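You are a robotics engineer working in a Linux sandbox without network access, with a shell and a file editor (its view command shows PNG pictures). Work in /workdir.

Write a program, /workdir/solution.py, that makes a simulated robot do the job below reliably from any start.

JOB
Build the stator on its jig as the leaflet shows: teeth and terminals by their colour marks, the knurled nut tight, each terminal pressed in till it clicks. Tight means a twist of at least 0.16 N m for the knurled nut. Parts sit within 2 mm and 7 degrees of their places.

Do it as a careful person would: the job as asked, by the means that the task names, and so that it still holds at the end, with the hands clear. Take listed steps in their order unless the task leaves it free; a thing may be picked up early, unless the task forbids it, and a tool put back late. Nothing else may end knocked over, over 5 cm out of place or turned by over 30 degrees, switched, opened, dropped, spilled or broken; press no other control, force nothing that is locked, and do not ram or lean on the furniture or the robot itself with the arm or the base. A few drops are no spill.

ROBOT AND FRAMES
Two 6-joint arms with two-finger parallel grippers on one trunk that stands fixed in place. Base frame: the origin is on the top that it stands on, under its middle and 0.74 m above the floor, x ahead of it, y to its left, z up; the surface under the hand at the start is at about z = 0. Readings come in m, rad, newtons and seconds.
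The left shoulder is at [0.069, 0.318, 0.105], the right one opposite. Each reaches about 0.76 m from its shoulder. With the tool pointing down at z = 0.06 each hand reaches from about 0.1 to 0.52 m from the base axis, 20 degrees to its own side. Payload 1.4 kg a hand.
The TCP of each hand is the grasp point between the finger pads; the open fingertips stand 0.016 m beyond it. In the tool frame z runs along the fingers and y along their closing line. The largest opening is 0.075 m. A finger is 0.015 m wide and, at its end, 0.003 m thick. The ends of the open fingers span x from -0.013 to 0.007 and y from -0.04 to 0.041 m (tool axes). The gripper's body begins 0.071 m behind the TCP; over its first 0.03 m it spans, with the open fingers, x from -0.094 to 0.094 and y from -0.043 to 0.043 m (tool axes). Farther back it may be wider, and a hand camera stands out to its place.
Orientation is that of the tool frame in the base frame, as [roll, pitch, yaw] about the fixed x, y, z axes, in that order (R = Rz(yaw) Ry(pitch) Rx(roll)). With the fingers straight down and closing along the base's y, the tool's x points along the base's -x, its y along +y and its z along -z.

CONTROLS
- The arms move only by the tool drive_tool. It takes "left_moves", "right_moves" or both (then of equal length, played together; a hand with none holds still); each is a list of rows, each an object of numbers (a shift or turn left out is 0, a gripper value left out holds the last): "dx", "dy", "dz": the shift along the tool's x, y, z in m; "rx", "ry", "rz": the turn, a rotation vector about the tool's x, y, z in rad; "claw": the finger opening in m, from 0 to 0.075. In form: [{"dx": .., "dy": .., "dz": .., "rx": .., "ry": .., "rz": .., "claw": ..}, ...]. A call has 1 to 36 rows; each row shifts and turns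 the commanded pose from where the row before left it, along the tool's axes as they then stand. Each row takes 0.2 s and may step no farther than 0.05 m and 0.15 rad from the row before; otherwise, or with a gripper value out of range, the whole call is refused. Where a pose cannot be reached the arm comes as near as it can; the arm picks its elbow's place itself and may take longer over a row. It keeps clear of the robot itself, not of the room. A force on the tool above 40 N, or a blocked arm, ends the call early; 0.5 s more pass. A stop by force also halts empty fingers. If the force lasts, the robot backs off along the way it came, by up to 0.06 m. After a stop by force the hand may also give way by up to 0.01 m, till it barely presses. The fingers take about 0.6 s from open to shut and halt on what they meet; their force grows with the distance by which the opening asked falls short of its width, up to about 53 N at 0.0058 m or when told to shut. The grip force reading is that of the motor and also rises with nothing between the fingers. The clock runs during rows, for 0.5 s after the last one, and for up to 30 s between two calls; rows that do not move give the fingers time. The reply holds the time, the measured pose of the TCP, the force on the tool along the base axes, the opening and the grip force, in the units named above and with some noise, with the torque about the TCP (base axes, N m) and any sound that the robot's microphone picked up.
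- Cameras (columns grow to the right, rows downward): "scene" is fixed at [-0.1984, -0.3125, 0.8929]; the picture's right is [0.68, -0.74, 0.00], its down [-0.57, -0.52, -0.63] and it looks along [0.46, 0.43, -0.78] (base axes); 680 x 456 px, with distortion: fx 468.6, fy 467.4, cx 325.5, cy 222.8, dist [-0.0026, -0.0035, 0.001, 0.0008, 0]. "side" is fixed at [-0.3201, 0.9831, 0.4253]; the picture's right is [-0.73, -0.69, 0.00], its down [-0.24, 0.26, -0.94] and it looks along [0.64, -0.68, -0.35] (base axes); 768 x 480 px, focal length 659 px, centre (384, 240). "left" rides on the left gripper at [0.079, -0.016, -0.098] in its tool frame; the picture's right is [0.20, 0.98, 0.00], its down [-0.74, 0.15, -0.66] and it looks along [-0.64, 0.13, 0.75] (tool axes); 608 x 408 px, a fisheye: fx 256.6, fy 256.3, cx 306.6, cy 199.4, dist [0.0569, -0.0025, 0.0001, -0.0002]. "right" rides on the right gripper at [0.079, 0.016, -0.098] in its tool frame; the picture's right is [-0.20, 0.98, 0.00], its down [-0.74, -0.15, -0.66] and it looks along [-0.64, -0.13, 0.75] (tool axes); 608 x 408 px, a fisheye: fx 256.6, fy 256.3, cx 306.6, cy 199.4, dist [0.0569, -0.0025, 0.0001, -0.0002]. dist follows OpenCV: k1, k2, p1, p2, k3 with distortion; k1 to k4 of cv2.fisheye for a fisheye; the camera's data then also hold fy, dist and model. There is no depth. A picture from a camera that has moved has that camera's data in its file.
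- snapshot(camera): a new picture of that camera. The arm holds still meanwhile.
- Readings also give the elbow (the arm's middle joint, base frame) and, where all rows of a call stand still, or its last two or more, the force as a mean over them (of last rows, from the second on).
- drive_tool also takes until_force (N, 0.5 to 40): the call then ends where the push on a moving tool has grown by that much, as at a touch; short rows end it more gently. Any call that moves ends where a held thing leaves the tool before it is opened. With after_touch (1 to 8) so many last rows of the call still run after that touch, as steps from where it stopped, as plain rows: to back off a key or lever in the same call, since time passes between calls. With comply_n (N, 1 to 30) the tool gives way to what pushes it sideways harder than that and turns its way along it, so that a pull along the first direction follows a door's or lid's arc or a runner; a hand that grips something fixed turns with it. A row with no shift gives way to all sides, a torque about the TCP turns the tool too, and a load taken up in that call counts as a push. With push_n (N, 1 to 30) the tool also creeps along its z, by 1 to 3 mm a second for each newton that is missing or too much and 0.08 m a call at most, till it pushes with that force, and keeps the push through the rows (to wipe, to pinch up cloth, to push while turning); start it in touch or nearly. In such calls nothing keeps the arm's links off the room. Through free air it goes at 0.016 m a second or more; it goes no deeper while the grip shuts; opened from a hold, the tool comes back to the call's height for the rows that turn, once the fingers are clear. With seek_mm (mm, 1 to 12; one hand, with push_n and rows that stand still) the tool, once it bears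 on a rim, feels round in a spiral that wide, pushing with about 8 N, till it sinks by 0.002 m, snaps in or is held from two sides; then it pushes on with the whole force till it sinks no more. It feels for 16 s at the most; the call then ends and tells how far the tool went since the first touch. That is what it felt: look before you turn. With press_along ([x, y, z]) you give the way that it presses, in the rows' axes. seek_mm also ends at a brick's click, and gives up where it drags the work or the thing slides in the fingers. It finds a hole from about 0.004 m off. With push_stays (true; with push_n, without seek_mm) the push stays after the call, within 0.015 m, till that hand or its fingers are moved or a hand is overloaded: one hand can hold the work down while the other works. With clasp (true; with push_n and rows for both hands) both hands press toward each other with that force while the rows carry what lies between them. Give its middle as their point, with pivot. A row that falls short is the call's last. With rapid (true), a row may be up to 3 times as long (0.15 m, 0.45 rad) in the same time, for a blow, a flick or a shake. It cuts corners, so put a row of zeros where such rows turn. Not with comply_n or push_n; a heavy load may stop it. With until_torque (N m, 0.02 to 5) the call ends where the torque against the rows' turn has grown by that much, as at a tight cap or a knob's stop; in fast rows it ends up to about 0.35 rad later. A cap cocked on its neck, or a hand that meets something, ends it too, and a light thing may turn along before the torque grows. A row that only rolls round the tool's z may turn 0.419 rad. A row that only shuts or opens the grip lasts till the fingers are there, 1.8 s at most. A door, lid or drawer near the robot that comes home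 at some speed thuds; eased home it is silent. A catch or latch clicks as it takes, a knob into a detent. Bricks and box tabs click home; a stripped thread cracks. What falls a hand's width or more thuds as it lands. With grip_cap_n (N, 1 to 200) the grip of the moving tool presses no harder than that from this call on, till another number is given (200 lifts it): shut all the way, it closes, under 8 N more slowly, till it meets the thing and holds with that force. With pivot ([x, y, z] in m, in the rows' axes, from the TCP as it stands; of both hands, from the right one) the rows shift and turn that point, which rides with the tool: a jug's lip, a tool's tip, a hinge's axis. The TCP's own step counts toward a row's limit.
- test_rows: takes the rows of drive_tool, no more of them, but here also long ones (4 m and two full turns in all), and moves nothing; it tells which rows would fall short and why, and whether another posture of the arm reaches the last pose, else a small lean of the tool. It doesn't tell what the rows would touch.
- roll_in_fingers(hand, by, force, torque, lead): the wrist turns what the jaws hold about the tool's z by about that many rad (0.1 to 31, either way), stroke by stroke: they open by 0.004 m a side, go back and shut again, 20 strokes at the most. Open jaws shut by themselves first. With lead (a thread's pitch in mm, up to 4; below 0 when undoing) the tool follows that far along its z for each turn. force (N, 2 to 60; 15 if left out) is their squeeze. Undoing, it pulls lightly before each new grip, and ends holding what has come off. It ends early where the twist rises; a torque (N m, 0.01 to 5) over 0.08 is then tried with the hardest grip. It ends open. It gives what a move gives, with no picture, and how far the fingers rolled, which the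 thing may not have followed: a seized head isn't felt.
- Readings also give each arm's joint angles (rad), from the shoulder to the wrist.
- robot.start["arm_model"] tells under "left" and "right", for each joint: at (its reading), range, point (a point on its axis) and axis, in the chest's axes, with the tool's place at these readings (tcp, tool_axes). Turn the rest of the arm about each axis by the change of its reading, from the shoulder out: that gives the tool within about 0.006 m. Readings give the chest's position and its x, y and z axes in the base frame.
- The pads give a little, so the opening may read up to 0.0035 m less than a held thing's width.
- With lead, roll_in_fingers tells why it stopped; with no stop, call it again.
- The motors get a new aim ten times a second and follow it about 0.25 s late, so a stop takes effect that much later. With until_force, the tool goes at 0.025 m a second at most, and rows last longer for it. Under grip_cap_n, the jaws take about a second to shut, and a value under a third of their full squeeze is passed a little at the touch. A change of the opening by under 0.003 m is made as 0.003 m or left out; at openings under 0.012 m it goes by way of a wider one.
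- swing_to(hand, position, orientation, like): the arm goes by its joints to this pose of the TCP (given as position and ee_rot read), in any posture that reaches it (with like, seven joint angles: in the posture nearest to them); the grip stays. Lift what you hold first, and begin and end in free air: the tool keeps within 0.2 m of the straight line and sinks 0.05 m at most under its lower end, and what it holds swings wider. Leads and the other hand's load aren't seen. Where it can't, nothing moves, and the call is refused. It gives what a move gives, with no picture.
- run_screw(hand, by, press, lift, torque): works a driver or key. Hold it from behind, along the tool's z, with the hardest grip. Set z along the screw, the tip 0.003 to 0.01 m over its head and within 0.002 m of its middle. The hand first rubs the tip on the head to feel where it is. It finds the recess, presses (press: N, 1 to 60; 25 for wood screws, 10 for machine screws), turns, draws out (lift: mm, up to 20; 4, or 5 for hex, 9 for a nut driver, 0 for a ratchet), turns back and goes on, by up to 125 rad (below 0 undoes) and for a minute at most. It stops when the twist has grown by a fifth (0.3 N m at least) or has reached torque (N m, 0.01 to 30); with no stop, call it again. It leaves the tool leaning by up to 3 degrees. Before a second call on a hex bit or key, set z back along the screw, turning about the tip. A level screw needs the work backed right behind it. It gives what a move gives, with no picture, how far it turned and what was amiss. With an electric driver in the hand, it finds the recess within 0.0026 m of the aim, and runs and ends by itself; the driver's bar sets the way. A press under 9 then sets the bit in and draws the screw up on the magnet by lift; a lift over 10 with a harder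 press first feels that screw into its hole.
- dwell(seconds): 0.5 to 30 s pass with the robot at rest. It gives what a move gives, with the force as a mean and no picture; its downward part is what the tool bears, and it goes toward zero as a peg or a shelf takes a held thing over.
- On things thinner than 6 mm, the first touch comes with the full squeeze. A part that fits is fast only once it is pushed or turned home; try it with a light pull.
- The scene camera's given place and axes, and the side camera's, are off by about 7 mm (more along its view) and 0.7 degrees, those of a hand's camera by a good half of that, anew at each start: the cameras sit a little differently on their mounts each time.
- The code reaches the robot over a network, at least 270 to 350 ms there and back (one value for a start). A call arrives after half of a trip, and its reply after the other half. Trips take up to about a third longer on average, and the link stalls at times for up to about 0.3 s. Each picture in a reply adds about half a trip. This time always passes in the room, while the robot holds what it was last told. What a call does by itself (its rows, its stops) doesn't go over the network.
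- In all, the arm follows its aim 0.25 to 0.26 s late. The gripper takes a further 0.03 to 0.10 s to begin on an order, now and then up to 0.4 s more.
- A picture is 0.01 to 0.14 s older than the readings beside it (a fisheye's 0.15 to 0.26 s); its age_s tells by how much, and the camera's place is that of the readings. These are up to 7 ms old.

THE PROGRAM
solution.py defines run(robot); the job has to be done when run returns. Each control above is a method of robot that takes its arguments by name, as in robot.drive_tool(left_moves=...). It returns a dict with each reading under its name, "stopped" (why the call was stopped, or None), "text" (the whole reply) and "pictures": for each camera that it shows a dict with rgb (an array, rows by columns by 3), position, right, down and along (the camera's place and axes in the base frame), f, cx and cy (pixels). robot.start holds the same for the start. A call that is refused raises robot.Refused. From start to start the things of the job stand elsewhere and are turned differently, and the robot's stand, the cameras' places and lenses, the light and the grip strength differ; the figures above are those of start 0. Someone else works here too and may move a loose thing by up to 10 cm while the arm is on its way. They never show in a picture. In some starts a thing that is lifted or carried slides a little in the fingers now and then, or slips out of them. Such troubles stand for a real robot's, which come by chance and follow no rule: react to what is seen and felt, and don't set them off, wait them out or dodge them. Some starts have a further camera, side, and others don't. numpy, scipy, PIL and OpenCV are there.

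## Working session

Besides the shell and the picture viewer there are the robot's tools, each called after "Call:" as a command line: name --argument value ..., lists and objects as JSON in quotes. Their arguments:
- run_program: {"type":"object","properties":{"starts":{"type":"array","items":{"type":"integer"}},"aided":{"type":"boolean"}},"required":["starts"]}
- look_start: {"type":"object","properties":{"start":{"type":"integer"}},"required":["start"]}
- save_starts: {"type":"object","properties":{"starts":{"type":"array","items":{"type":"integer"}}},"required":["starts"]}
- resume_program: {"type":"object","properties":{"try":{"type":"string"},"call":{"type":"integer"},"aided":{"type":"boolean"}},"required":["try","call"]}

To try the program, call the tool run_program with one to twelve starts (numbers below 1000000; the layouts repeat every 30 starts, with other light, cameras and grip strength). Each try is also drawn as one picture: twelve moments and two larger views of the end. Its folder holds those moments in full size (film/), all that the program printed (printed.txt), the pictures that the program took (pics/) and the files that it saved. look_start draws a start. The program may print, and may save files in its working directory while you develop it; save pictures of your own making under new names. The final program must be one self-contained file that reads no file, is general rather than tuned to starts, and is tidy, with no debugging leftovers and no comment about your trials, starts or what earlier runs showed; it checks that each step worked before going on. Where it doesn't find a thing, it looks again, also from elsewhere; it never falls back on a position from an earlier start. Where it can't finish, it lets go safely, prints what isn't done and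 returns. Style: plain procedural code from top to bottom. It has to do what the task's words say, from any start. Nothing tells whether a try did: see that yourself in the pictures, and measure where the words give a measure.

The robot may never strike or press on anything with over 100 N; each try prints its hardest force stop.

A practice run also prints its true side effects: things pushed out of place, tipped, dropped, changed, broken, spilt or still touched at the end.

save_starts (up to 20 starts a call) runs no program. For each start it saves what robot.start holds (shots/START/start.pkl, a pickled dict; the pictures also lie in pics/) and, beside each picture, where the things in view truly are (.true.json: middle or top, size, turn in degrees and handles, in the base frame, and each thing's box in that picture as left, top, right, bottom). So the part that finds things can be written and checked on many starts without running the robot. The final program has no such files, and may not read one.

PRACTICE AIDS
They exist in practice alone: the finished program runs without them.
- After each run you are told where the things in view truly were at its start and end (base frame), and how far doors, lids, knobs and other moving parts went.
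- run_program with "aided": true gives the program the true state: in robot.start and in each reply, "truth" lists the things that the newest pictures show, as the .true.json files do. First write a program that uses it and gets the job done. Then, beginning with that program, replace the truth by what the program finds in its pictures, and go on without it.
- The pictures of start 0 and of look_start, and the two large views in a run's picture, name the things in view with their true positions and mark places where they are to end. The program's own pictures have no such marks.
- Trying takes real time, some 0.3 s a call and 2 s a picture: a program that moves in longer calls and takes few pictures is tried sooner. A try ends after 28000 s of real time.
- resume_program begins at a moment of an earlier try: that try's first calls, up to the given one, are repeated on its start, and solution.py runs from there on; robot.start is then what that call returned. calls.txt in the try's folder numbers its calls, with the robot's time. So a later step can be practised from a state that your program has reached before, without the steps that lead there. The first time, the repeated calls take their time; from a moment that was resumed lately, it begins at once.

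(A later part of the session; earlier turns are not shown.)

```bash
cd /workdir && cat src/a_geometry.py src/b_models.py
```

```text
import cv2
import numpy as np
from scipy.linalg import block_diag
from scipy.optimize import least_squares
from scipy.spatial import ConvexHull
from scipy.spatial.transform import Rotation

inv, norm = np.linalg.inv, np.linalg.norm
MM = 0.001


# ---------------------------------------------------------------- poses (4 x 4, may be stacked)

def turn(axis, angle):
    c, s = np.cos(angle), np.sin(angle)
    T = np.zeros(np.shape(angle) + (4, 4)) + np.eye(4)
    i, j = (axis + 1) % 3, (axis + 2) % 3
    T[..., i, i], T[..., i, j], T[..., j, i], T[..., j, j] = c, -s, s, c
    return T


def rx(angle):
    return turn(0, angle)


def ry(angle):
    return turn(1, angle)


def rz(angle):
    return turn(2, angle)


def shift(x=0.0, y=0.0, z=0.0):
    p = np.stack(np.broadcast_arrays(x, y, z), -1)
    T = np.zeros(p.shape[:-1] + (4, 4)) + np.eye(4)
    T[..., :3, 3] = p
    return T


def twist(v):
    """The pose for a shift and a rotation vector."""
    T = shift(*v[:3])
    T[..., :3, :3] = Rotation.from_rotvec(np.array(v[3:6]).T).as_matrix()
    return T


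def untwist(T):
    return np.concatenate([T[..., :3, 3], Rotation.from_matrix(T[..., :3, :3]).as_rotvec()], -1)


def apply(T, points):
    return points @ np.swapaxes(T[..., :3, :3], -1, -2) + (T[..., None, :3, 3] if T.ndim > 2 else T[:3, 3])


def unit(v):
    return v / (norm(v, axis=-1, keepdims=True) + 1e-12)


def grid(*axes):
    return np.stack(np.meshgrid(*axes, indexing='ij'), -1).reshape(-1, len(axes))


def compose(A, B):
    """Every pose of A times every pose of B."""
    return (A.reshape(-1, 1, 4, 4) @ B.reshape(1, -1, 4, 4)).reshape(-1, 4, 4)


def around(count):
    return np.arange(count) * 2 * np.pi / count


DOWN = ry(np.pi)


# ---------------------------------------------------------------- the arms

SIDE = {'left': 1.0, 'right': -1.0}
LOW = np.array([-2.583, -1.536, 0.035, -1.536, 0.035, -2.059])
HIGH = np.array([3.019, 2.059, 3.054, 1.536, 3.107, 2.059])
WRIST_TO_TCP = shift(0.044, 0, 0.1662)


def foot(hand):
    return shift(0.06, 0.3 * SIDE[hand])


def links(hand, q):
    """The frames of shoulder, elbow, wrist pitch, wrist centre and tool."""
    s, q = SIDE[hand], np.moveaxis(q, -1, 0)
    shoulder = foot(hand) @ rz(-s * q[0]) @ shift(0.02, 0, 0.105) @ ry(q[1])
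    elbow = shoulder @ shift(z=0.264) @ ry(q[2] - np.pi / 2)
    pitch = elbow @ shift(0.245, 0, 0.06) @ ry(q[3] - np.pi / 2)
    wrist = pitch @ shift(z=-0.074) @ rx(s * (q[4] - np.pi / 2))
    return shoulder, elbow, pitch, wrist, wrist @ rz(s * q[5]) @ DOWN @ WRIST_TO_TCP


def forward(hand, q):
    return links(hand, q)[-1]


def inverse(hand, T):
    """The joint angles for a tool pose; NaN where it is too far."""
    s = SIDE[hand]
    wrist = inv(foot(hand) @ shift(z=0.105)) @ T @ inv(WRIST_TO_TCP)
    x, y, z = np.moveaxis(wrist[..., :3, 3], -1, 0)
    heading = np.arctan2(y, x)
    M = rz(-heading) @ wrist @ DOWN
    pitch = np.arctan2(M[..., 0, 2], M[..., 2, 2])
    r, z = np.hypot(x, y) - 0.02 + 0.074 * np.sin(pitch), z + 0.074 * np.cos(pitch)
    a, b, d = 0.264, np.hypot(0.245, 0.06), np.hypot(r, z)
    with np.errstate(invalid='ignore'):
        q2 = np.arctan2(r, z) - np.arccos((a * a + d * d - b * b) / (2 * a * d))
        q3 = np.arccos((d * d - a * a - b * b) / (2 * a * b)) + np.arctan2(0.06, 0.245)
    q5 = np.pi / 2 - s * np.arcsin(np.clip(M[..., 1, 2], -1, 1))
    q6 = s * np.arctan2(M[..., 1, 0], M[..., 1, 1])
    return np.stack([-s * heading, q2, q3, pitch + np.pi - q2 - q3, q5, q6], -1)


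def slack(q):
    """How far the nearest joint is from its limit; below 0 out of reach."""
    return np.nan_to_num(np.minimum(q - LOW, HIGH - q).min(-1), nan=-1.0)


# ---------------------------------------------------------------- shapes of the things (in mm)

RED, YELLOW, BLUE, COPPER, BRASS, GREEN, STEEL, DARK, METAL, PAPER, BACKGROUND = range(11)
COLOUR_NAMES = ('red', 'yellow', 'blue')
TINT = np.array([[170, 42, 38], [195, 155, 35], [38, 78, 165], [115, 58, 28], [135, 95, 35],
                 [30, 100, 52], [90, 90, 90], [42, 42, 42], [125, 125, 125], [220, 220, 220], [140, 140, 140]], float)


def box(x0, x1, half_y, z0, z1):
    return grid([x0, x1], [-half_y, half_y], [z0, z1])


def lathe(profile, x=0.0, y=0.0, sides=40):
    """The corners of a round body from (radius, height) pairs."""
    return np.array([[x + r * np.cos(a), y + r * np.sin(a), z] for r, z in profile for a in around(sides) + np.pi / sides])


def rod(radius, z0, z1, x=0.0, y=0.0, sides=32):
    return lathe([(radius, z0), (radius, z1)], x, y, sides)


def ring(profile, sides):
    corners = lathe(profile, sides=sides).reshape(len(profile), sides, 3)
    return [np.r_[corners[:, i - 1], corners[:, i]] for i in range(sides)]


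def shape(solids, step=1.5 * MM):
    """Convex solids (corners, material) as planes, with sample points on their edges and faces."""
    planes, edges, owner, skin = [], [], [], []
    rng = np.random.default_rng(0)
    for index, (corners, material) in enumerate(solids):
        hull = ConvexHull(np.array(corners, float) * MM)
        normals = hull.equations[:, :3]
        planes.append(np.unique(hull.equations.round(6), axis=0))
        for k, simplex in enumerate(hull.simplices):
            for j, other in enumerate(hull.neighbors[k]):
                if other > k and normals[k] @ normals[other] < 0.99999:
                    a, b = hull.points[np.delete(simplex, j)]
                    count = max(1, int(norm(b - a) / step + 0.5))
                    edges += [(a + (b - a) * (i + 0.5) / count, (b - a) / count, normals[k], normals[other]) for i in range(count)]
                    owner += [index] * count
            a, b, c = hull.points[simplex]
            count = int(norm(np.cross(b - a, c - a)) / 2 / (2.5 * step) ** 2 + rng.random())
            skin += [(*(w @ hull.points[simplex]), *normals[k], material) for w in rng.dirichlet([1, 1, 1], count)]
    most = max(map(len, planes))
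    skin = np.array(skin)
    return dict(planes=np.array([np.resize(p, (most, 4)) for p in planes]), edges=np.array(edges), owner=np.array(owner),
                material=np.array([m for _, m in solids] + [BACKGROUND]), corners=[np.array(c, float) * MM for c, _ in solids],
                skin=skin[:, :3], normals=skin[:, 3:6], paint=skin[:, 6].astype(int), patch=(2.5 * step) ** 2)


def first_hit(model, eye, rays):
    """Which solid each ray meets first (-1: none), and after how many ray lengths."""
    planes = model['planes']
    slope = (rays @ planes[..., :3].reshape(-1, 3).T).reshape(len(rays), *planes.shape[:2])
    t = -(planes[..., 3] + planes[..., :3] @ eye) / np.where(np.abs(slope) < 1e-12, 1e-12, slope)
    enter, leave = np.where(slope < 0, t, 0).max(2), np.where(slope >= 0, t, np.inf).min(2)
    enter = np.where(enter < leave, enter, np.inf)
    return np.where(np.isfinite(enter.min(1)), enter.argmin(1), -1), enter.min(1)



SIGHT_LINES = unit(grid(*[np.arange(-2, 3)] * 3)[np.abs(grid(*[np.arange(-2, 3)] * 3)).max(1) == 2])


def part(solids, step=1.5 * MM, count=260):
    """A shape with a few points on its outside, and how much of each shows along every line of sight."""
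    model = shape(solids, step)
    planes, lifted = model['planes'], model['skin'] + 0.2 * MM * model['normals']
    bare = np.nonzero((np.einsum('spk,nk->nsp', planes[..., :3], lifted) + planes[..., 3]).max(2).min(1) > 0)[0]
    bare = np.random.default_rng(0).permutation(bare)
    share = np.minimum(1, count / 3 / np.bincount(model['paint'][bare]).clip(1))[model['paint'][bare]]
    chosen = np.random.default_rng(1).random(len(bare)) < share
    bare, area = bare[chosen], model['patch'] / share[chosen]
    dots, normals = model['skin'][bare], model['normals'][bare]
    shows = []
    for line in SIGHT_LINES:
        alike = [model['material'][first_hit(model, line, dots + 1.2 * MM * aside - line)[0]] == model['paint'][bare]
                 for aside in np.linalg.svd(line[None])[2][[1, 2, 1, 2]] * [[1], [1], [-1], [-1]]]
        shows.append(area * np.maximum(normals @ line, 0) * (first_hit(model, line, dots - line)[1] > 0.9995) * np.mean(alike, 0) ** 3)
    corners = np.concatenate(model['corners'])
    extremes = corners[np.unique((corners @ SIGHT_LINES.T).argmax(0))]
    return dict(model, dots=dots, paint=model['paint'][bare], shows=np.array(shows, np.float32), hull=extremes,
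                outer=np.r_[extremes, dots[::2]], middle=(corners.min(0) + corners.max(0)) / 2)


def tooth(colour):
    """A wound tooth, its foot at the origin and its back toward x."""
    back = [(np.sqrt(51.74 ** 2 - y * y) - 39, y, z) for y in np.linspace(-12.75, 12.75, 7) for z in (8.6, 48.2)]
    coil = [(x, side * (1.7 + 4 * np.cos(a)), z + up * 4 * np.sin(a))
            for x in (-4.4, 4.45) for side in (1, -1) for z, up in ((52, 1), (5.3, -1)) for a in (0, 0.5, 1, 1.57)]
    return part([(box(-8.7, -6.4, 7.3, 8.6, 48.2), STEEL), (np.r_[back, grid([6.45], [-11.6, 11.6], [8.6, 48.2])], STEEL),
                 (box(-6.4, -4.4, 7.1, 0, 60.5), colour), (box(4.45, 6.45, 7.2, 0, 60.5), colour),
                 (box(0.75, 4.45, 7.2, 58.7, 60.5), colour), (coil, COPPER)])


def sleeve():
    handles = [np.r_[box(58 * s, 84 * s, 7, 8, 28), box(58 * s, 84 * s, 5, 6, 30), box(58 * s, 86 * s, 5, 8, 28)] for s in (1, -1)]
    return part([(c, METAL) for c in ring([(52.7, 0), (59, 0), (59, 29), (58, 30), (52.7, 30)], 36)] + [(c, DARK) for c in handles], 3 * MM)


def mandrel():
    return part([(lathe([(29.3, 0), (29.3, 50.5), (28.3, 51.5)]), STEEL),
                 (lathe([(11.4, 51.5), (11.4, 63.5), (10.4, 64.5)], sides=24), METAL), (rod(3.5, 64.5, 82, sides=12), METAL)], 2 * MM)


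SOCKETS = {colour: rz(np.radians(angle)) @ shift(0.035) for colour, angle in ((RED, 180), (YELLOW, -60), (BLUE, 60))}


def board():
    sockets = [(rod(6.75, 2, 11.5, *T[:2, 3] / MM, 20), colour) for colour, T in SOCKETS.items()]
    return part([(rod(46.7, 0, 2, sides=48), GREEN), (rod(18.1, 2, 15.3), DARK)] + sockets)


def nut():
    return part([(lathe([(13.4, 4.5), (14.6, 5.7), (14.6, 19.2), (13.4, 20.4)], sides=32), BRASS), (rod(11.2, 0, 4.5), STEEL)])


def terminal(colour):
    """A terminal, the tip of its long pin at the origin."""
    return part([(lathe([(6, 7), (6, 25.5), (5, 26.5)], sides=20), colour),
                 (lathe([(1.8, 0), (2.5, 0.8), (2.5, 7)], sides=12), BRASS), (rod(2, 26.5, 30, sides=12), BRASS)], 0.8 * MM)
```

```bash
cd /workdir && cat src/c_vision.py src/d_calibration.py
```

```text
# ---------------------------------------------------------------- pictures

LENS = {}
ERROR = {hand: np.zeros(17) for hand in SIDE}    # joint offsets, camera mount, shift and lean of the arm's foot
WHITE = {hand: np.ones(3, np.float32) for hand in SIDE}


def project(X):
    r = np.hypot(X[..., 0], X[..., 1]) + 1e-12
    angle = np.arctan2(r, X[..., 2])
    k, a2 = LENS['dist'], angle * angle
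    scale = angle * (1 + a2 * (k[0] + a2 * (k[1] + a2 * (k[2] + a2 * k[3])))) / r
    return np.stack([LENS['f'] * X[..., 0] * scale + LENS['cx'], LENS['fy'] * X[..., 1] * scale + LENS['cy']], -1)


def unproject(uv):
    x, y = (uv[..., 0] - LENS['cx']) / LENS['f'], (uv[..., 1] - LENS['cy']) / LENS['fy']
    k, bent = LENS['dist'], np.hypot(x, y) + 1e-12
    angle = bent
    for _ in range(8):
        a2 = angle * angle
        angle = bent / (1 + a2 * (k[0] + a2 * (k[1] + a2 * (k[2] + a2 * k[3]))))
    return np.stack([x / bent * np.sin(angle), y / bent * np.sin(angle), np.cos(angle)], -1)


def mount(hand, error=None):
    """The hand camera in the tool frame."""
    s = SIDE[hand]
    T = shift(0.0787, -0.0162 * s, -0.0979)
    axes = np.array([[0.2027 * s, 0.9792, 0], [-0.739, 0.153 * s, -0.656], [-0.6425, 0.133 * s, 0.7545]])
    T[:3, :3] = Rotation.from_matrix(axes.T).as_matrix()
    return T @ twist((ERROR[hand] if error is None else error)[6:12])


def foot_error(hand, error):
    return foot(hand) @ twist([*error[12:17], 0]) @ inv(foot(hand))


def tool_pose(hand, q, error=None):
    """Where the tool truly is at these joint readings."""
    error = ERROR[hand] if error is None else error
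    return foot_error(hand, error) @ forward(hand, q + error[:6])


def joints_for(hand, T):
    """The joint readings at which the tool truly has this pose."""
    return inverse(hand, inv(foot_error(hand, ERROR[hand])) @ T) - ERROR[hand][:6]


def pixels(view, points):
    return project(apply(inv(view['camera']), points))


def sample(image, uv, how=cv2.INTER_LINEAR):
    flat = np.resize(uv.reshape(-1, 2).astype(np.float32), (uv.size // 2048 + 1, 1024, 2))
    values = cv2.remap(image, flat, None, how, borderMode=cv2.BORDER_CONSTANT)
    return values.reshape(-1, *image.shape[2:])[:uv.size // 2].reshape(uv.shape[:-1] + image.shape[2:])


# ---------------------------------------------------------------- fitting a shape to the edges in pictures

def edge_channels():
    """For each pair of materials, the colour direction in which their border shows; zero where only brightness tells."""
    chroma = TINT - TINT.mean(1, keepdims=True)
    W = chroma[:, None] - chroma[None]
    off_copper = unit(np.cross([1, 1, 1], TINT[COPPER]))
    for a in (RED, YELLOW):
        for b in (COPPER, BRASS):
            W[a, b] = off_copper * np.sign(off_copper @ W[a, b])
            W[b, a] = -W[a, b]
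    W[YELLOW, BRASS], W[BRASS, YELLOW] = TINT[YELLOW] - TINT[BRASS], TINT[BRASS] - TINT[YELLOW]
    W[DARK, METAL], W[DARK, BACKGROUND], W[METAL, DARK] = -1, -1, 1
    return unit(W)


CHANNEL = edge_channels()
PIXEL_STEP = 0.25


def outline(model, eye):
    """The visible borders of a shape: points, outward directions, lengths and the materials on both sides."""
    points, along, left, right = model['edges'].transpose(1, 0, 2)
    rays = points - eye
    rim = ((rays * left).sum(1) < 0) != ((rays * right).sum(1) < 0)
    points, along, rays = points[rim], along[rim], rays[rim]
    out = np.cross(along, unit(rays))
    length = norm(out, axis=1)
    out = unit(out) * np.sign((out * (left + right)[rim]).sum(1))[:, None]
    nudge = out * norm(rays, axis=1)[:, None]
    inside, outside = first_hit(model, eye, rays - 0.0002 * nudge)[0], first_hit(model, eye, rays + 0.0016 * nudge)[0]
    inner, outer = model['material'][inside], model['material'][outside]
    keep = (inside == model['owner'][rim]) & (inner != outer)
    return points[keep], out[keep], length[keep], inner[keep], outer[keep]


def edge_profiles(model, pose, view, spread, pivot, others, slip=0.0):
    """Edge strength across each visible border, and how the border moves with a change of pose about the pivot."""
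    to_camera = inv(view['camera']) @ pose
    points, out, length, inner, outer = outline(model, inv(to_camera)[:3, 3])
    X = apply(to_camera, points)
    uv = project(X)
    seen = sample(view['open'], uv) > 0.99
    for other, place in others:
        T = inv(place) @ view['camera']
        seen[seen] = first_hit(other, T[:3, 3], (X[seen] + 0.5 * MM * out[seen] @ to_camera[:3, :3].T) @ T[:3, :3].T)[1] > 0.995
    if seen.sum() < 8:
        return None
    X, uv, out, length = X[seen], uv[seen], out[seen] @ to_camera[:3, :3].T, length[seen]
    across = unit(project(X + 1e-4 * out) - uv)
    pull = np.stack([((project(X + 1e-5 * e) - uv) * across).sum(1) / 1e-5 for e in np.eye(3)], 1)
    frame = inv(view['camera']) @ pivot
    pull, arm = pull @ frame[:3, :3], (X - frame[:3, 3]) @ frame[:3, :3]
    J = np.c_[pull, np.cross(arm, pull)]
    reach = np.ceil(np.clip(2.5 * norm(J * spread, axis=1).max(), 3, 40))
    offsets = np.arange(-reach - 1, reach + 1.01, PIXEL_STEP)
    colour = sample(view['image'], (uv + slip)[:, None] + offsets[:, None] * across[:, None], cv2.INTER_CUBIC)
    change, channel = colour[:, :-8] - colour[:, 8:], CHANNEL[inner[seen], outer[seen]]
    strength = np.where(channel.any(1)[:, None], np.maximum(np.einsum('nsk,nk->ns', change, channel), 0), np.abs(change.mean(2)))
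    weight = np.minimum(length * LENS['f'] / norm(X, axis=1), 4.0)
    return dict(J=J, strength=strength, offsets=offsets[4:-4], weight=weight, uv=uv, across=across)


def edge_score(p, moves, blur, most):
    """The edge strength under the borders, for each of several moves of them (in pixels, across each border)."""
    every = slice(None, None, 1 + len(p['J']) // most)
    soft = cv2.GaussianBlur(np.tanh(p['strength'][every] / 25).astype(np.float32), (25, 1), blur / PIXEL_STEP)
    index = np.clip((moves[0] @ moves[1][every].T - p['offsets'][0]) / PIXEL_STEP + 0.5, 0, soft.shape[1] - 1)
    return soft[np.arange(len(soft)), index.astype(int)] @ p['weight'][every] * every.step


def coarse_step(profiles, spread, room):
    """The change of pose that lays the borders on the strongest edges, by a narrowing random search."""
    rng = np.random.default_rng(0)
    best, size = np.zeros((1, 6)), 1.2
    for blur in (1.5, 1.0, 0.6, 0.4):
        tries = np.r_[best, best[rng.integers(len(best), size=500)] + size * rng.standard_normal((500, 6))]
        score = -0.004 * ((tries + room) ** 2).sum(1) * sum(p['weight'].sum() for p in profiles)
        score += sum(edge_score(p, (tries * spread, p['J']), blur, 500 // len(profiles)) for p in profiles)
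        best, size = tries[np.argsort(-score)[:12]], size * 0.4
    return best[0] * spread


def best_slip(p):
    """The small shift in the picture that makes up for that camera's own error."""
    tries = grid(*[np.arange(-2.5, 2.6, 0.5)] * 2)
    return tries[(edge_score(p, (tries, p['across']), 0.6, 200) - 0.004 * p['weight'].sum() * (tries ** 2).sum(1)).argmax()]


def nearest_edges(p, width):
    """For each border point, the offset of the best edge near it and the trust in that edge."""
    strength, rows = p['strength'], np.arange(len(p['J']))
    peak = (strength[:, 1:-1] >= strength[:, :-2]) & (strength[:, 1:-1] > strength[:, 2:])
    i = (strength[:, 1:-1] * peak * np.exp(-0.5 * (p['offsets'][1:-1] / width) ** 2)).argmax(1) + 1
    a, b, c = strength[rows, i - 1], strength[rows, i], strength[rows, i + 1]
    offset = p['offsets'][i] + PIXEL_STEP * np.clip(0.5 * (a - c) / np.minimum(a - 2 * b + c, -1e-6), -1, 1)
    return offset, np.clip((b * peak[rows, i - 1] - 4) / 16, 0, 1) / (1 + (offset / (0.6 * width)) ** 2)


def fit(model, pose, views, spread, pivot=None, others=(), search=2):
    """Fit a pose to the pictures. spread: how unsure it is along and about the pivot's axes.
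    Gives the pose and the share of its borders that lie on an edge."""
    pivot = shift(*apply(pose, model['skin']).mean(0)) if pivot is None else pivot
    spread, total, slips = np.array(spread, float) + 1e-7, np.zeros(6), np.zeros((len(views), 2))
    stiffness = 1e9 if len(views) == 1 else 2.0
    for stage in ['search'] * search + ['slip'] * (len(views) > 1) + [1.2, 0.8]:
        place = pivot @ twist(total) @ inv(pivot) @ pose
        unsure = spread * (0.4 if total.any() else 1.0) * (stage == 'search')
        profiles = [edge_profiles(model, place, v, unsure, pivot @ shift(*total[:3]), others, slip) for v, slip in zip(views, slips)]
        profiles, seen = [p for p in profiles if p], [i for i, p in enumerate(profiles) if p]
        if not profiles:
            return pose, 0.0
        if stage == 'search':
            total = total + coarse_step(profiles, unsure, total / spread)
        elif stage == 'slip':
            slips[seen] = [best_slip(p) for p in profiles]
        else:
            found = [nearest_edges(p, stage) for p in profiles]
            firm, now = np.r_[1 / spread ** 2, np.full(2 * len(seen), stiffness)], np.r_[total, slips[seen].ravel()]
            A = np.c_[np.concatenate([p['J'] for p in profiles]), block_diag(*[p['across'] for p in profiles])]
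            offset, trust, weight = np.concatenate([(*f, p['weight']) for f, p in zip(found, profiles)], axis=1)
            step = np.zeros(len(now))
            for _ in range(3):
                w = trust * weight / (1 + ((offset - A @ step) / stage) ** 2)
                step = np.linalg.solve(A.T @ (A * w[:, None]) + np.diag(firm), A.T @ (w * offset) - firm * now)
            total, slips[seen] = (now + step)[:6], (now + step)[6:].reshape(-1, 2)
    return pivot @ twist(total) @ inv(pivot) @ pose, trust @ weight / weight.sum()


# ---------------------------------------------------------------- the jig, and the arms' errors measured on it

JIG_TOP = 0.024
POCKET_ANGLES = np.radians(15 + 30 * np.arange(12))
MARK_COLOURS = np.array([YELLOW, BLUE, BLUE, RED, RED, YELLOW] * 2)
MARKS = 0.065 * np.c_[np.cos(POCKET_ANGLES), np.sin(POCKET_ANGLES), np.zeros(12)] + [0, 0, JIG_TOP + 0.4 * MM]
TIP = [(6.7, 0, 15.7), (6.7, 2.8, 15.7), (-4.1, 0, 15.7), (-4.1, 2.8, 15.7), (-31.4, 0, -14), (-31.4, 2.8, -14), (7, 0, -14), (7, 7.8, -14)]
ROOT = [(8, 0, -14), (8, 8, -14), (-32, 0, -14), (-32, 4, -14), (8, 0, -62), (8, 24, -48), (8, 24, -62), (-75, 0, -55), (-75, 20, -55)]


def fingers(opening, parts=(TIP, ROOT)):
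    return [(np.array(part) * [1, s, 1] + [0, s * opening / MM / 2, 0], DARK) for part in parts for s in (1, -1)]


def open_pixels(hand, opening):
    """1 where the camera looks past its own gripper."""
    mask = np.zeros((408, 608), np.uint8)
    cv2.circle(mask, (round(LENS['cx']), round(LENS['cy'])), 296, 1, -1)
    mask[:2], mask[:, :2], mask[:, -2:], mask[292:] = 0, 0, 0, 0
    for corners, _ in fingers(opening):
        points = np.concatenate([corners + (np.roll(corners, k, 0) - corners) * share for k in range(1, 5) for share in (0, 0.5)])
        cv2.fillConvexPoly(mask, cv2.convexHull(project(apply(inv(mount(hand)), points * MM)).round().astype(np.int32)), 0)
    return cv2.erode(mask, np.ones((5, 5), np.uint8)).astype(np.float32)


def develop(view):
    """Bring a picture up to date with the calibration: true camera pose, colour balance, mask."""
    view['tool'] = tool_pose(view['hand'], view['joints'])
    view['camera'] = view['tool'] @ mount(view['hand'])
    view['image'] = view['rgb'].astype(np.float32) * WHITE[view['hand']]
    view['open'] = open_pixels(view['hand'], view['opening'])
    view['free'] = view['open']
    view.pop('likeness', None)
    return view


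def make_view(hand, picture, opening):
    LENS.update({key: float(picture[key]) for key in ('f', 'fy', 'cx', 'cy')}, dist=[float(k) for k in picture['dist']])
    camera = shift(*picture['position'])
    camera[:3, :3] = Rotation.from_matrix(np.array([picture['right'], picture['down'], picture['along']]).T).as_matrix()
    joints = inverse(hand, camera @ inv(mount(hand, np.zeros(17))))
    return develop(dict(hand=hand, rgb=picture['rgb'], joints=joints, opening=opening))


def on_plane(view, uv, z):
    eye, rays = view['camera'][:3, 3], unproject(uv) @ view['camera'][:3, :3].T
    return eye + rays * ((z - eye[2]) / np.minimum(rays[..., 2], -1e-3))[..., None]


def colour_spots(image):
    """Small round spots of red, yellow or blue: colour, column, row."""
    r, g, b = np.moveaxis(image, -1, 0) / (image.max(-1) + 15)
    spots = []
    for colour, level in enumerate((r - np.maximum(g, b) - abs(g - b), np.minimum(r, g) - b - abs(r - g) / 2, (b - r) / 2)):
        _, labels, stats, _ = cv2.connectedComponentsWithStats((level > 0.14).astype(np.uint8))
        for label, (x, y, w, h, area) in enumerate(stats):
            if 6 < area < 700 and area > 0.5 * w * h and 1 < x < 606 - w and 1 < y < 406 - h:
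                rows, columns = np.mgrid[y - 2:y + h + 2, x - 2:x + w + 2]
                patch = level[rows, columns]
                weight = np.clip(1.6 * patch / np.percentile(patch[labels[rows, columns] == label], 80) - 0.3, 0, 1)
                spots.append((colour, np.average(columns, weights=weight), np.average(rows, weights=weight)))
    return np.array(spots).reshape(-1, 3)


def find_marks(view):
    """The jig's ring of colour marks in a picture: the jig's pose to the camera, which marks show, and where."""
    spots = colour_spots(view['image'])
    points = on_plane(view, spots[:, 1:], JIG_TOP)
    pairs = (spots[:, :1] == MARK_COLOURS) & (norm(points - view['camera'][:3, 3], axis=1) < 0.7)[:, None]
    if pairs.sum() < 8:
        return None
    guesses = []
    for heading in np.radians([0, -15, 15, -30, 30]):
        middles = (points[:, None] - apply(rz(heading), MARKS))[pairs]
        votes = np.exp(-((middles[:, None] - middles) ** 2).sum(-1) / 0.009 ** 2).sum(1)
        guesses += [(v - abs(heading), shift(*m) @ rz(heading)) for v, m in zip(votes, middles)]
    for _, guess in sorted(guesses, key=lambda g: -g[0])[:12:3]:
        jig = inv(view['camera']) @ guess
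        scale = LENS['f'] / norm(jig[:3, 3])
        for tolerance in (0.013 * scale, 0.007 * scale, 2.0, 0.7):
            gaps = norm(project(apply(jig, MARKS))[:, None] - spots[:, 1:], axis=2) + 1e3 * (MARK_COLOURS[:, None] != spots[:, 0])
            shown, uv = gaps.min(1) < tolerance, spots[gaps.argmin(1), 1:]
            if shown.sum() < (5 if tolerance > 2 else 8):
                break
            step = least_squares(lambda x: np.r_[(project(apply(jig @ twist(x), MARKS)) - uv)[shown].ravel(), x[3:] * tolerance],
                                 np.zeros(6), loss='soft_l1', f_scale=0.1 * tolerance)
            jig = jig @ twist(step.x)
        else:
            if (view['camera'] @ jig)[2, 2] > 0.98 and np.std(step.fun) < 0.16:
                return dict(jig=jig, shown=shown, uv=uv)
    return None


def measure_fingertips(hand, views):
    """Where the tool frame lies to the camera, from the outline of the open fingers."""
    camera = mount(hand, np.zeros(17))
    rows, columns = np.mgrid[:408, :608]
    tips = (unproject(np.dstack([columns, rows])) @ camera[:3, :3].T @ [0.090, 0, 0.072] > 0).astype(np.float32)
    backlit = np.sort([v['image'] for v in views], axis=0)[-2]
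    view = dict(camera=camera, image=backlit, open=tips)
    pose, support = fit(shape(fingers(views[0]['opening'], [TIP])), np.eye(4), [view], [0.003, 0.003, 0.006, 0.005, 0.005, 0.008], camera)
    return inv(camera) @ pose, support


def calibrate(views, tools):
    """Find both arms' errors and the jig's pose from the pictures of its marks."""
    seen = {hand: [v for v in views if v['hand'] == hand and v.get('marks')] for hand in SIDE}
    firmness = np.r_[[10, 15, 20, 6, 8, 8], [60] * 3, [50] * 3, [60] * 3, [30, 20]]
    pads = np.array([[0, 0.0375, 0.01], [0, -0.0375, 0.01]])

    def misfit(x):
        jig, parts = shift(x[0], x[1]) @ rz(x[2]), []
        for hand, error in zip(SIDE, x[3:].reshape(2, -1)):
            parts += [error * firmness, 3000 * (apply(inv(mount(hand, error)), pads) - apply(tools[hand], pads))]
            if seen[hand]:
                cameras = tool_pose(hand, np.array([v['joints'] for v in seen[hand]]), error) @ mount(hand, error)
                gaps = project(apply(inv(cameras) @ jig, MARKS)) - [v['marks']['uv'] for v in seen[hand]]
                parts.append(gaps[np.array([v['marks']['shown'] for v in seen[hand]])])
        return np.concatenate([p.ravel() for p in parts])

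    guesses = np.array([v['camera'] @ v['marks']['jig'] for hand in SIDE for v in seen[hand]])
    first = np.r_[np.median(guesses[:, :2, 3], axis=0), np.median(np.arctan2(guesses[:, 1, 0], guesses[:, 0, 0])), np.zeros(34)]
    result = least_squares(misfit, first, loss='soft_l1', max_nfev=25)
    ERROR.update(zip(SIDE, result.x[3:].reshape(2, -1)))
    return shift(*result.x[:2]) @ rz(result.x[2]), float(np.sqrt(np.mean(result.fun ** 2)))


def balance_colours(views, jig):
    """Scale each camera's colours so that the table comes out a neutral grey."""
    table = apply(jig, grid(np.linspace(-0.15, 0.18, 20), np.linspace(-0.5, 0.5, 50), [0.0]))
    for hand in SIDE:
        shades = []
        for view in views:
            if view['hand'] == hand:
                uv = pixels(view, table)
                shades.append(sample(view['rgb'], uv)[sample(view['open'], uv) > 0.99])
        WHITE[hand] = (140 / np.median(np.concatenate(shades), axis=0)).astype(np.float32)
```

```bash
cd /workdir && cat src/e_finding.py src/g_survey.py
```

```text
# ---------------------------------------------------------------- finding the things

def lying(roll, height, pitch=0.0, anchor=0.03):
    """A long part on its side, turned by roll about its length, with the point at anchor along it over the origin."""
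    return shift(z=height) @ ry(np.pi / 2 - pitch) @ rz(roll) @ shift(z=-anchor)


UPRIGHT = np.eye(4)[None]
TOOTH_SIDES = [(0.0, 0.0127), (np.pi, 0.0087), (1.84, 0.0094), (-1.84, 0.0094)]
FALLEN_TOOTH = np.array([lying(roll, height + abs(np.sin(pitch)) * (anchor if pitch > 0 else 0.06 - anchor), pitch, anchor)
                         for roll, height in TOOTH_SIDES for pitch in (0, 0.3, -0.3) for anchor in (0.005, 0.055)])

# how each kind may rest, its turns to try, what gives it away (a spot of its paint or round rims: height, radius), and the least proof
SIGNS = [
    dict(kind='tray', rests=UPRIGHT, turns=np.radians(np.arange(0, 180, 10)), spot=(0.012, 0.06), paint=DARK, unsure=0.006, proof=(0.5, 0.2), sure=0.9),
    dict(kind='holder', rests=UPRIGHT, turns=np.radians(np.arange(0, 180, 10)), spot=(0.015, 0.035), paint=PAPER, unsure=0.012, proof=(0.5, 0.2)),
    dict(kind='board', rests=UPRIGHT, turns=around(36), spot=(0.002, 0.065), paint=GREEN, unsure=0.006, proof=(0.5, 0.1)),
    dict(kind='sleeve', rests=UPRIGHT, turns=around(72)[:36], rims=[(0.03, 0.0527), (0.03, 0.059), (0, 0.059)], proof=(0.5, 0.1)),
    dict(kind='tooth', rests=UPRIGHT, turns=around(24), spot=(0.057, 0.007), guesses=5, proof=(0.55, 0.18)),
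    dict(kind='nut', rests=UPRIGHT, turns=np.zeros(1), spot=(0.018, 0.012), paint=BRASS, proof=(0.6, 0.2)),
    dict(kind='tooth', rests=FALLEN_TOOTH, turns=around(36), spot=(0.012, 0.007), guesses=8, proof=(0.55, 0.22)),
    dict(kind='terminal', rests=lying(0, 0.006, anchor=0.017)[None], turns=around(24), spot=(0.006, 0.007), proof=(0.6, 0.22)),
    dict(kind='tooth', rests=FALLEN_TOOTH, turns=around(36), spot=(0.03, 0.007), guesses=8, proof=(0.55, 0.22)),
    dict(kind='terminal', rests=lying(0, 0.006, anchor=0.017)[None], turns=around(24), spot=(0.023, 0.007), proof=(0.6, 0.22)),
    dict(kind='mandrel', rests=UPRIGHT, turns=np.zeros(1), rims=[(0.051, 0.029), (0, 0.029)], proof=(0.2, 0.15))]
TELLING = np.array([3, 3, 3, 1.5, 1.5, 1, 0.5, 1, 0.1, 1], np.float32)
FLAT = ('tray', 'holder')
CELL = 0.002
SURE = 0.62
TABLE = (0.34, 0.59)    # how far the table is searched, ahead of and beside the jig


def likeness(view):
    """For each material, how much each pixel looks like it (0 to 255)."""
    if 'likeness' not in view:
        image = cv2.GaussianBlur(view['image'], (0, 0), 0.7)
        chroma, level = (image @ np.array([1, np.exp(2j * np.pi / 3), np.exp(-2j * np.pi / 3)], np.complex64)), image.max(2)
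        vivid = np.clip((np.abs(chroma) / (level + 20) - 0.1) / 0.18, 0, 1)
        layers = [vivid * np.exp(-(np.angle(chroma * np.exp(-1j * np.radians(hue), dtype=np.complex64)) / np.radians(width)) ** 4)
                  for hue, width in ((0, 13), (47, 12), (220, 35), (20, 17), (36, 11), (140, 40))]
        layers += [(1 - vivid) * np.clip((level - edge) / span, 0, 1) for edge, span in ((135, -45), (100, -30), (60, 30), (170, 25))]
        view['likeness'] = (255 * np.array(layers)).astype(np.uint8)
    return view['likeness']


def agreement(model, poses, views, mask='open'):
    """For each pose, how well the colours in the pictures match the model's, and how many pixels of it show."""
    matched, shown = np.zeros((2, len(poses)))
    for view in views:
        T = (inv(view['camera']) @ poses).astype(np.float32)
        toward = -np.einsum('nji,nj->ni', T[:, :3, :3], apply(T, model['middle'][None])[:, 0])
        column, row = np.moveaxis(np.clip(project(apply(T, model['dots'].astype(np.float32))) + 0.5, 0, (607, 407)).astype(int), -1, 0)
        weight = model['shows'][(toward @ SIGHT_LINES.T).argmax(1)] * TELLING[model['paint']] * view[mask][row, column]
        weight *= LENS['f'] ** 2 / (toward ** 2).sum(1, keepdims=True)
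        matched += (weight * likeness(view)[model['paint'], row, column]).sum(1) / 255
        shown += weight.sum(1)
    return matched / (shown + 20), shown


def from_above(views, cells, z, layer):
    """The mean over the pictures of some layer, laid on a level plane; near pictures count most."""
    total, weights = 0, 2.0
    for view in views:
        points = np.dstack([cells, np.full(cells.shape[:2], z)]).astype(np.float32)
        if (z, cells.shape) not in view['planes']:
            view['planes'][z, cells.shape] = project(apply(inv(view['camera']).astype(np.float32), points)).astype(np.float32)
        uv = view['planes'][z, cells.shape]
        distance = ((points - view['camera'][:3, 3].astype(np.float32)) ** 2).sum(2)
        weight = cv2.erode(cv2.remap(view['free'], uv, None, cv2.INTER_NEAREST), None) * (distance < 0.3) / distance
        total, weights = total + weight * layer(view, uv), weights + weight
    return total / weights


def slopes(view, uv):
    """Edges as complex numbers that turn twice as fast as they do, so that light-to-dark counts like dark-to-light."""
    grey = cv2.remap(view['image'][..., 1].copy(), uv, None, cv2.INTER_LINEAR)
    slope = cv2.Sobel(grey, -1, 0, 1) + 1j * cv2.Sobel(grey, -1, 1, 0)
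    return slope ** 2 / (np.abs(slope) ** 2 + 30 ** 2)


def hints(sign, colour, views, cells):
    """Places where a thing of this kind may be, the likeliest first."""
    if 'rims' in sign:
        offsets = np.tensordot([1, 1j], np.mgrid[-32:33, -32:33], 1) * CELL
        cue = 0
        for z, radius in sign['rims']:
            rim = np.exp(-((np.abs(offsets) - radius) / (1.3 * CELL)) ** 2)
            rim, edges = rim * np.exp(2j * np.angle(offsets)) / rim.sum(), from_above(views, cells, z, slopes)
            cue = cue + cv2.filter2D(edges.real, -1, rim.real) + cv2.filter2D(edges.imag, -1, rim.imag)
    else:
        (z, radius), cells = sign['spot'], cells[::2, ::2]
        paint = sign.get('paint', colour)
        cue = from_above(views, cells, z, lambda view, uv: cv2.remap(likeness(view)[paint], uv, None, cv2.INTER_LINEAR) / np.float32(255))
        cue, wide = cv2.GaussianBlur(cue, (0, 0), radius / CELL / 4), int(2.2 * radius / CELL + 3)
        cue = cue - cv2.dilate(cv2.erode(cue, np.ones((wide, wide))), np.ones((wide + 8, wide + 8)))
    peaks = (cue >= cv2.dilate(cue, np.ones((5, 5)))) & (cue > 0.04)
    return cells[peaks][np.argsort(-cue[peaks])]


def best_views(views, point, count, mask='open'):
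    """The nearest pictures that show a point."""
    patch = point + grid([-0.012, 0.012], [-0.012, 0.012], [0.0])
    showing = [v for v in views if sample(v[mask], pixels(v, patch)).sum() > 2.5 and norm(v['camera'][:3, 3] - point) < 0.6]
    return sorted(showing, key=lambda v: norm(v['camera'][:3, 3] - point))[:count]


def middle(thing):
    return apply(thing['pose'], thing['model']['middle'])


def gain(model, poses, views):
    """How many pixels each pose explains, less those that speak against it."""
    share, shown = agreement(model, poses, views, 'free')
    return (share - 0.3) * (shown if model['hull'].max() < 0.065 and model['hull'][:, 2].max() > 0.025 else shown > 0)


def polish(model, pose, views, spread):
    """Improve a pose's gain by a narrowing random search."""
    rng, pivot = np.random.default_rng(0), shift(*apply(pose, model['middle']))
    best = np.zeros((1, 6))
    for size in (1.0, 0.7, 0.35):
        tries = np.r_[best, best[rng.integers(len(best), size=100)] + size * rng.standard_normal((100, 6)) * spread]
        poses = pivot @ twist(tries.T) @ inv(pivot) @ pose
        gains = gain(model, poses, views)
        best = tries[np.argsort(-gains)[:5]]
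    return poses[gains.argmax()]


def neighbours(thing, reach=0.14):
    return [(t['model'], t['pose']) for t in THINGS if t is not thing and t['pose'] is not None and norm(middle(t) - middle(thing)) < reach]


def is_upright(pose):
    return pose[2, 2] > 0.95


def rivals(thing, views, thorough):
    """Other poses in which a thing looks much the same: turned round, end for end, or on another of its sides."""
    model, pose = thing['model'], thing['pose']
    about = pose @ shift(*model['middle'] * [1, 1, 1.12 if thing['kind'] == 'terminal' else 1])
    if is_upright(pose):
        turned = about @ rz(around(36)) @ inv(about) @ pose
        shares = agreement(model, turned, views)[0]
        return unlike(turned, shares * (shares > shares[0] - 0.05) * np.r_[9, np.ones(35)], 2 if thing['kind'] in ('tooth', 'board') else 1, model)[1:]
    if thing['kind'] != 'tooth' or not thorough:
        return [about @ rx(np.pi) @ inv(about) @ pose]
    centre, heading, pitch = apply(pose, np.array([0, 0, 0.03])), np.arctan2(pose[1, 2], pose[0, 2]), np.arcsin(pose[2, 2])
    places = [(way, shift(*centre[:2]) @ rz(heading + (way < 0) * np.pi)) for way in (1, -1)]
    flat = [place @ lying(roll, ground(centre[:2]) + height) for _, place in places for roll, height in TOOTH_SIDES]
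    return flat + [place @ lying(roll, centre[2], way * pitch) for way, place in places for roll, _ in TOOTH_SIDES if abs(pitch) > 0.08]


def settle(thing, views, unsure=0.003, thorough=False):
    """Fit a resting thing, and its rivals, to the pictures. Gives the share of its borders and of its colours that match."""
    model, others = thing['model'], neighbours(thing)
    lean = 0.004 if is_upright(thing['pose']) else 0.06 if thing['kind'] == 'tooth' else 0.01
    spread = [unsure, unsure, 0.002 if thorough or lean > 0.05 else 0.0008, lean, lean, 0.1]
    fits = [fit(model, thing['pose'], views, spread, others=others)]
    fits += [fit(model, pose, views, spread, others=others) for pose in rivals(dict(thing, pose=fits[0][0]), views, thorough)]
    shares = agreement(model, np.array([pose for pose, _ in fits]), views, 'free')[0]
    if thorough and len(fits) > 2: dbg('rivals', np.round([f[1] for f in fits], 2), shares.round(2))
    (thing['pose'], support), share = max(zip(fits, shares), key=lambda f: f[0][1] + 0.4 * f[1])
    return support, share


def blot(views, model, pose):
    """Mark the pixels that a known thing covers."""
    for view in views:
        if np.linalg.solve(view['camera'], pose[:, 3])[2] > 0:
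            for corners in model['corners']:
                hull = cv2.convexHull(pixels(view, apply(pose, corners)).round().astype(np.int32))
                cv2.fillConvexPoly(view['free'], hull, 0)
                cv2.polylines(view['free'], [hull], True, 0, 2)


def find_things(views, centre, half):
    """Search a patch of the table, in these pictures, for every thing whose place isn't known."""
    axes = [np.arange(c - h, c + h, CELL) for c, h in zip(centre, half)]
    cells = grid(*axes).reshape(len(axes[0]), -1, 2)
    for view in views:
        view.update(free=view['open'].copy(), planes={})
    blot(views, MARK_SPOTS, JIG['pose'])
    for thing in THINGS:
        if thing['pose'] is not None and thing['kind'] not in FLAT:
            blot(views, thing['model'], thing['pose'])
    for sign in SIGNS:
        for colour in (None, RED, YELLOW, BLUE):
            missing = [t for t in THINGS if t['pose'] is None and (t['kind'], t['colour']) == (sign['kind'], colour)]
            if missing:
                match_hints(sign, missing, hints(sign, colour, views, cells), views)
    for view in views:
        view['planes'] = {}


def unlike(poses, scores, count, model):
    """The best few poses that differ clearly from one another."""
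    chosen, corners = [], apply(poses, model['hull'] - model['middle'])
    while len(chosen) < count and scores.max(initial=0) > 0:
        chosen.append(poses[scores.argmax()])
        scores = scores * (norm(corners - corners[scores.argmax()], axis=2).mean(1) > 0.009)
    return chosen


def has_room(model, pose):
    points = apply(pose, model['outer'])
    return min(gap_to(surroundings(), points[None])[0], points[:, 2].min()) > -0.004


def best_pose_at(sign, thing, place, views):
    """The likeliest pose of a thing at a hinted place and its merit, if the pictures bear it out."""
    model, near = thing['model'], best_views(views, place, 5, 'free')
    lean = 0.1 if len(sign['rests']) > 1 else 0.0
    spread = np.array([sign.get('unsure', 0.003)] * 2 + [lean / 50, lean, lean, 0.15])
    base = 0.0 if sign['kind'] in FLAT else ground(place[:2])
    poses = shift(*place[:2], base) @ compose(rz(sign['turns']), sign['rests'])
    if not lean:
        first = polish(model, poses[gain(model, poses, near[:4]).argmax()], near[:4], spread)
        poses = np.r_[poses, shift(*apply(first, model['middle'])[:2], base) @ rz(sign['turns']) @ shift(*-model['middle'][:2])]
    guesses = np.array([polish(model, pose, near[:4], spread)
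                        for pose in unlike(poses, gain(model, poses, near[:4]), sign.get('guesses', 1), model)]).reshape(-1, 4, 4)
    gains = gain(model, guesses, near) * (agreement(model, guesses, near, 'free')[0] > 0.9 * sign['proof'][0])
    best = (0.0, None)
    for pose in unlike(guesses, gains * (gains > 0.55 * gains.max(initial=0)), 4, model):
        guess = dict(thing, pose=pose)
        support, share = settle(guess, near, sign.get('unsure', 0.003))
        apart = has_room(model, guess['pose'])
        TRACE.append((thing['name'], middle(guess), share, support, apart, len(near), np.degrees(np.arctan2(*guess['pose'][[1, 0], 0]))))
        if share > sign['proof'][0] and support > sign['proof'][1] and apart and support + 0.4 * share > best[0]:
            best = (support + 0.4 * share, guess['pose'])
    return best


def ground(xy):
    """The height of the table, or of the flat thing on it, at a point."""
    flats = [JIG] + [t for t in THINGS if t['kind'] in FLAT and t['pose'] is not None]
    return max(0.0, *(1 - first_hit(t['model'], apply(inv(t['pose']), np.r_[xy, 1.0]), -t['pose'][2:3, :3])[1][0] for t in flats))


def match_hints(sign, missing, places, views):
    """Give the missing things of one kind their poses: the sure ones at once, the doubtful ones by merit."""
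    def accept(merit, pose):
        thing = missing.pop(0)
        thing.update(merit=merit, pose=pose)
        blot(views if thing['kind'] not in FLAT else [], thing['model'], pose)

    height, findings = (sign.get('rims') or [sign.get('spot')])[0][0], []
    places = [np.r_[xy, max(height, ground(xy) + 0.005)] for xy in places[:40]]
    for place in [p for p in places if gap_to(FIXTURES, p[None, None])[0] > 0][:3 * len(missing) + 5]:
        findings.append(best_pose_at(sign, missing[0], place, views))
        if findings[-1][0] > sign.get('sure', SURE):
            accept(*findings.pop())
        if not missing:
            return
    for merit, pose in sorted(findings, key=lambda finding: -finding[0]):
        if missing and merit and has_room(missing[0]['model'], pose):
            accept(merit, pose)


def find_leaflet(views, jig):
    """The leaflet stands behind the jig and leans back: its pose, from its white lower edge."""
    xs, ys = np.arange(0.38, 0.66, 0.003), jig[1, 3] + np.arange(-0.4, 0.4, 0.003)
    cells = grid(xs, ys).reshape(len(xs), -1, 2)
    for view in views:
        view.update(free=view['open'], planes={})
    white = from_above(views, cells, 0.004, lambda view, uv: cv2.remap(likeness(view)[PAPER], uv, None, cv2.INTER_LINEAR) / 255)
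    tries = grid(np.arange(0.42, 0.6, 0.003), jig[1, 3] + np.arange(-0.15, 0.15, 0.006), np.radians(np.arange(-16, 17, 2)))
    poses = shift(tries[:, 0], tries[:, 1]) @ rz(tries[:, 2])
    sheet = grid([0.004, 0.01], np.linspace(-0.205, 0.205, 30), [0.0])
    beside = np.r_[sheet * [-1, 1, 1], np.tile(grid([0.004, 0.01], [-0.225, -0.218, 0.218, 0.225], [0.0]), (2, 1))]
    inside, outside = (sample(white, ((apply(poses, p)[..., :2] - cells[0, 0]) / 0.003)[..., ::-1]).sum(1) for p in (sheet, beside))
    return poses[(inside - outside).argmax()] if (inside - outside).max() > 15 else None


def list_things():
    def add(kind, colour, model, count=1):
        name = kind if colour is None else f'{COLOUR_NAMES[colour]} {kind}'
        THINGS.extend(dict(name=name, kind=kind, colour=colour, model=model, pose=None, near=None, merit=0.0, fitted=False, failures=0, shunned=[]) for _ in range(count))

    for colour in (RED, YELLOW, BLUE):
        add('tooth', colour, tooth(colour), 4)
        add('terminal', colour, terminal(colour))
    for kind, model in (('sleeve', sleeve()), ('mandrel', mandrel()), ('board', board()), ('nut', nut())):
        add(kind, None, model)
    add('tray', None, part([(box(-54.5, 54.5, 68.6, 0, 12), DARK)], 3 * MM), 2)
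    add('holder', None, part([(box(-20, 20, 55, 0, 15), PAPER)], 2 * MM))


SPOTS = [(rod(4.5, 24, 24.4, x / MM, y / MM, 16), colour) for (x, y, _), colour in zip(MARKS, MARK_COLOURS)]
MARK_SPOTS = shape(SPOTS)
JIG = dict(model=shape([(box(-84, 84, 84, 0, 10), STEEL), (rod(72, 10, 24, sides=48), METAL)], 3 * MM), pose=None)
LEAFLET = dict(model=shape([([(x, y, z) for x, z in ((0, 0), (95, 305), (200, 0)) for y in (-216, 216)], PAPER)], 10 * MM), pose=None)
TRACE = []
# ---------------------------------------------------------------- the survey

SWEEP = [(1.1, 0.16, 0.16, 0.0), (0.3, 0.16, 0.16, 0.0), (-0.45, 0.16, 0.16, 0.0), (-1.2, 0.16, 0.16, 0.0),
         (-1.0, 0.3, 0.21, 0.3), (-0.35, 0.3, 0.21, 0.3), (0.3, 0.3, 0.21, 0.3), (0.95, 0.3, 0.21, 0.3)]


def calibration_postures(hand, jig, count):
    """Postures as unlike one another as can be, from which the hand's camera sees the jig."""
    facing = -SIDE[hand] * np.arctan2(*(inv(foot(hand)) @ jig)[[1, 0], 3])
    q = np.random.default_rng(0).uniform([facing - 0.8, -0.6, 0.5, -0.2, 0.8, -1.9], [facing + 0.8, 1.0, 2.3, 1.46, 2.35, 1.9], (30000, 6))
    tool = forward(hand, q)
    camera = tool @ mount(hand)
    distance = norm(camera[:, :3, 3] - jig[:3, 3], axis=1)
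    fair = (camera[:, 2, 3] > 0.5 * distance) & (tool[:, 2, 2] < -0.6) & (tool[:, 2, 3] < 0.3) & (tool[:, 1, 3] * SIDE[hand] > -0.08)
    q, camera, distance = q[fair], camera[fair], distance[fair]
    fair = sample(cv2.erode(open_pixels(hand, 0.075), np.ones((25, 25))), project(apply(inv(camera) @ jig, MARKS))).sum(1) > 10.5
    q, distance = q[fair], distance[fair]
    fair = clearance(hand, q, 0.075, FIXTURES, rough=True, floor=OVER_ALL - 0.02) > 0.02
    q = q[fair][np.argsort(distance[fair])[:120]]
    chosen = list(q[:1])
    while 0 < len(chosen) < count:
        chosen.append(q[norm((q[:, None] - chosen) * [1, 1, 1, 1, 1.3, 0.5], axis=2).min(1).argmax()])
    return sorted(chosen, key=lambda q: q[5])


def robot_fixtures():
    feet = [body([(rod(42, 0, 110, sides=16), DARK), (box(-45, 30, 102, 0, 8), DARK)], foot(hand)) for hand in SIDE]
    return [body([(rod(55, 0, 600, sides=16), DARK)], np.eye(4))] + feet


def survey(robot):
    """Look over the table with both hand cameras, find the jig and calibrate the arms on it."""
    FIXTURES[:] = robot_fixtures() + [body([(box(465, 700, 900, 0, 450), DARK)], np.eye(4))]
    for hand in SIDE:
        note(robot.start, hand, guided=True)
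    for hand in SIDE:
        glide(robot, hand, tool_pose(hand, posture(hand, -ARM[hand]['aim'][0], 0.24, 0.19, 0.2)), speed=0.15, opening=0.075)
    views = []
    park(robot, 'right')
    for hand in SIDE:
        for place in SWEEP:
            travel(robot, hand, posture(hand, *place))
            views.append(look(robot, hand))
    tools = {hand: measure_fingertips(hand, [v for v in views if v['hand'] == hand])[0] for hand in SIDE}
    for view in views:
        view['marks'] = find_marks(view)
    if not any(view['marks'] for view in views):
        return None, views
    jig, _ = calibrate(views, tools)
    for hand in SIDE:
        for goal in calibration_postures(hand, jig, 7):
            travel(robot, hand, goal)
            views.append(look(robot, hand))
            views[-1]['marks'] = find_marks(views[-1])
        park(robot, hand)
    jig, misfit = calibrate(views, tools)
    balance_colours([develop(view) for view in views], jig)
    print(f'jig at {jig[:2, 3].round(3)}, calibrated to {misfit:.2f} px')
    views = [develop(view) for view in views]
    JIG['pose'], LEAFLET['pose'] = jig, find_leaflet(views, jig)
    FIXTURES[:] = robot_fixtures() + [JIG, FIXTURES[-1] if LEAFLET['pose'] is None else LEAFLET]
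    list_things()
    find_things(views, jig[:2, 3], TABLE)
    CRUISE['height'] = OVER_TEETH
    return jig, views
```

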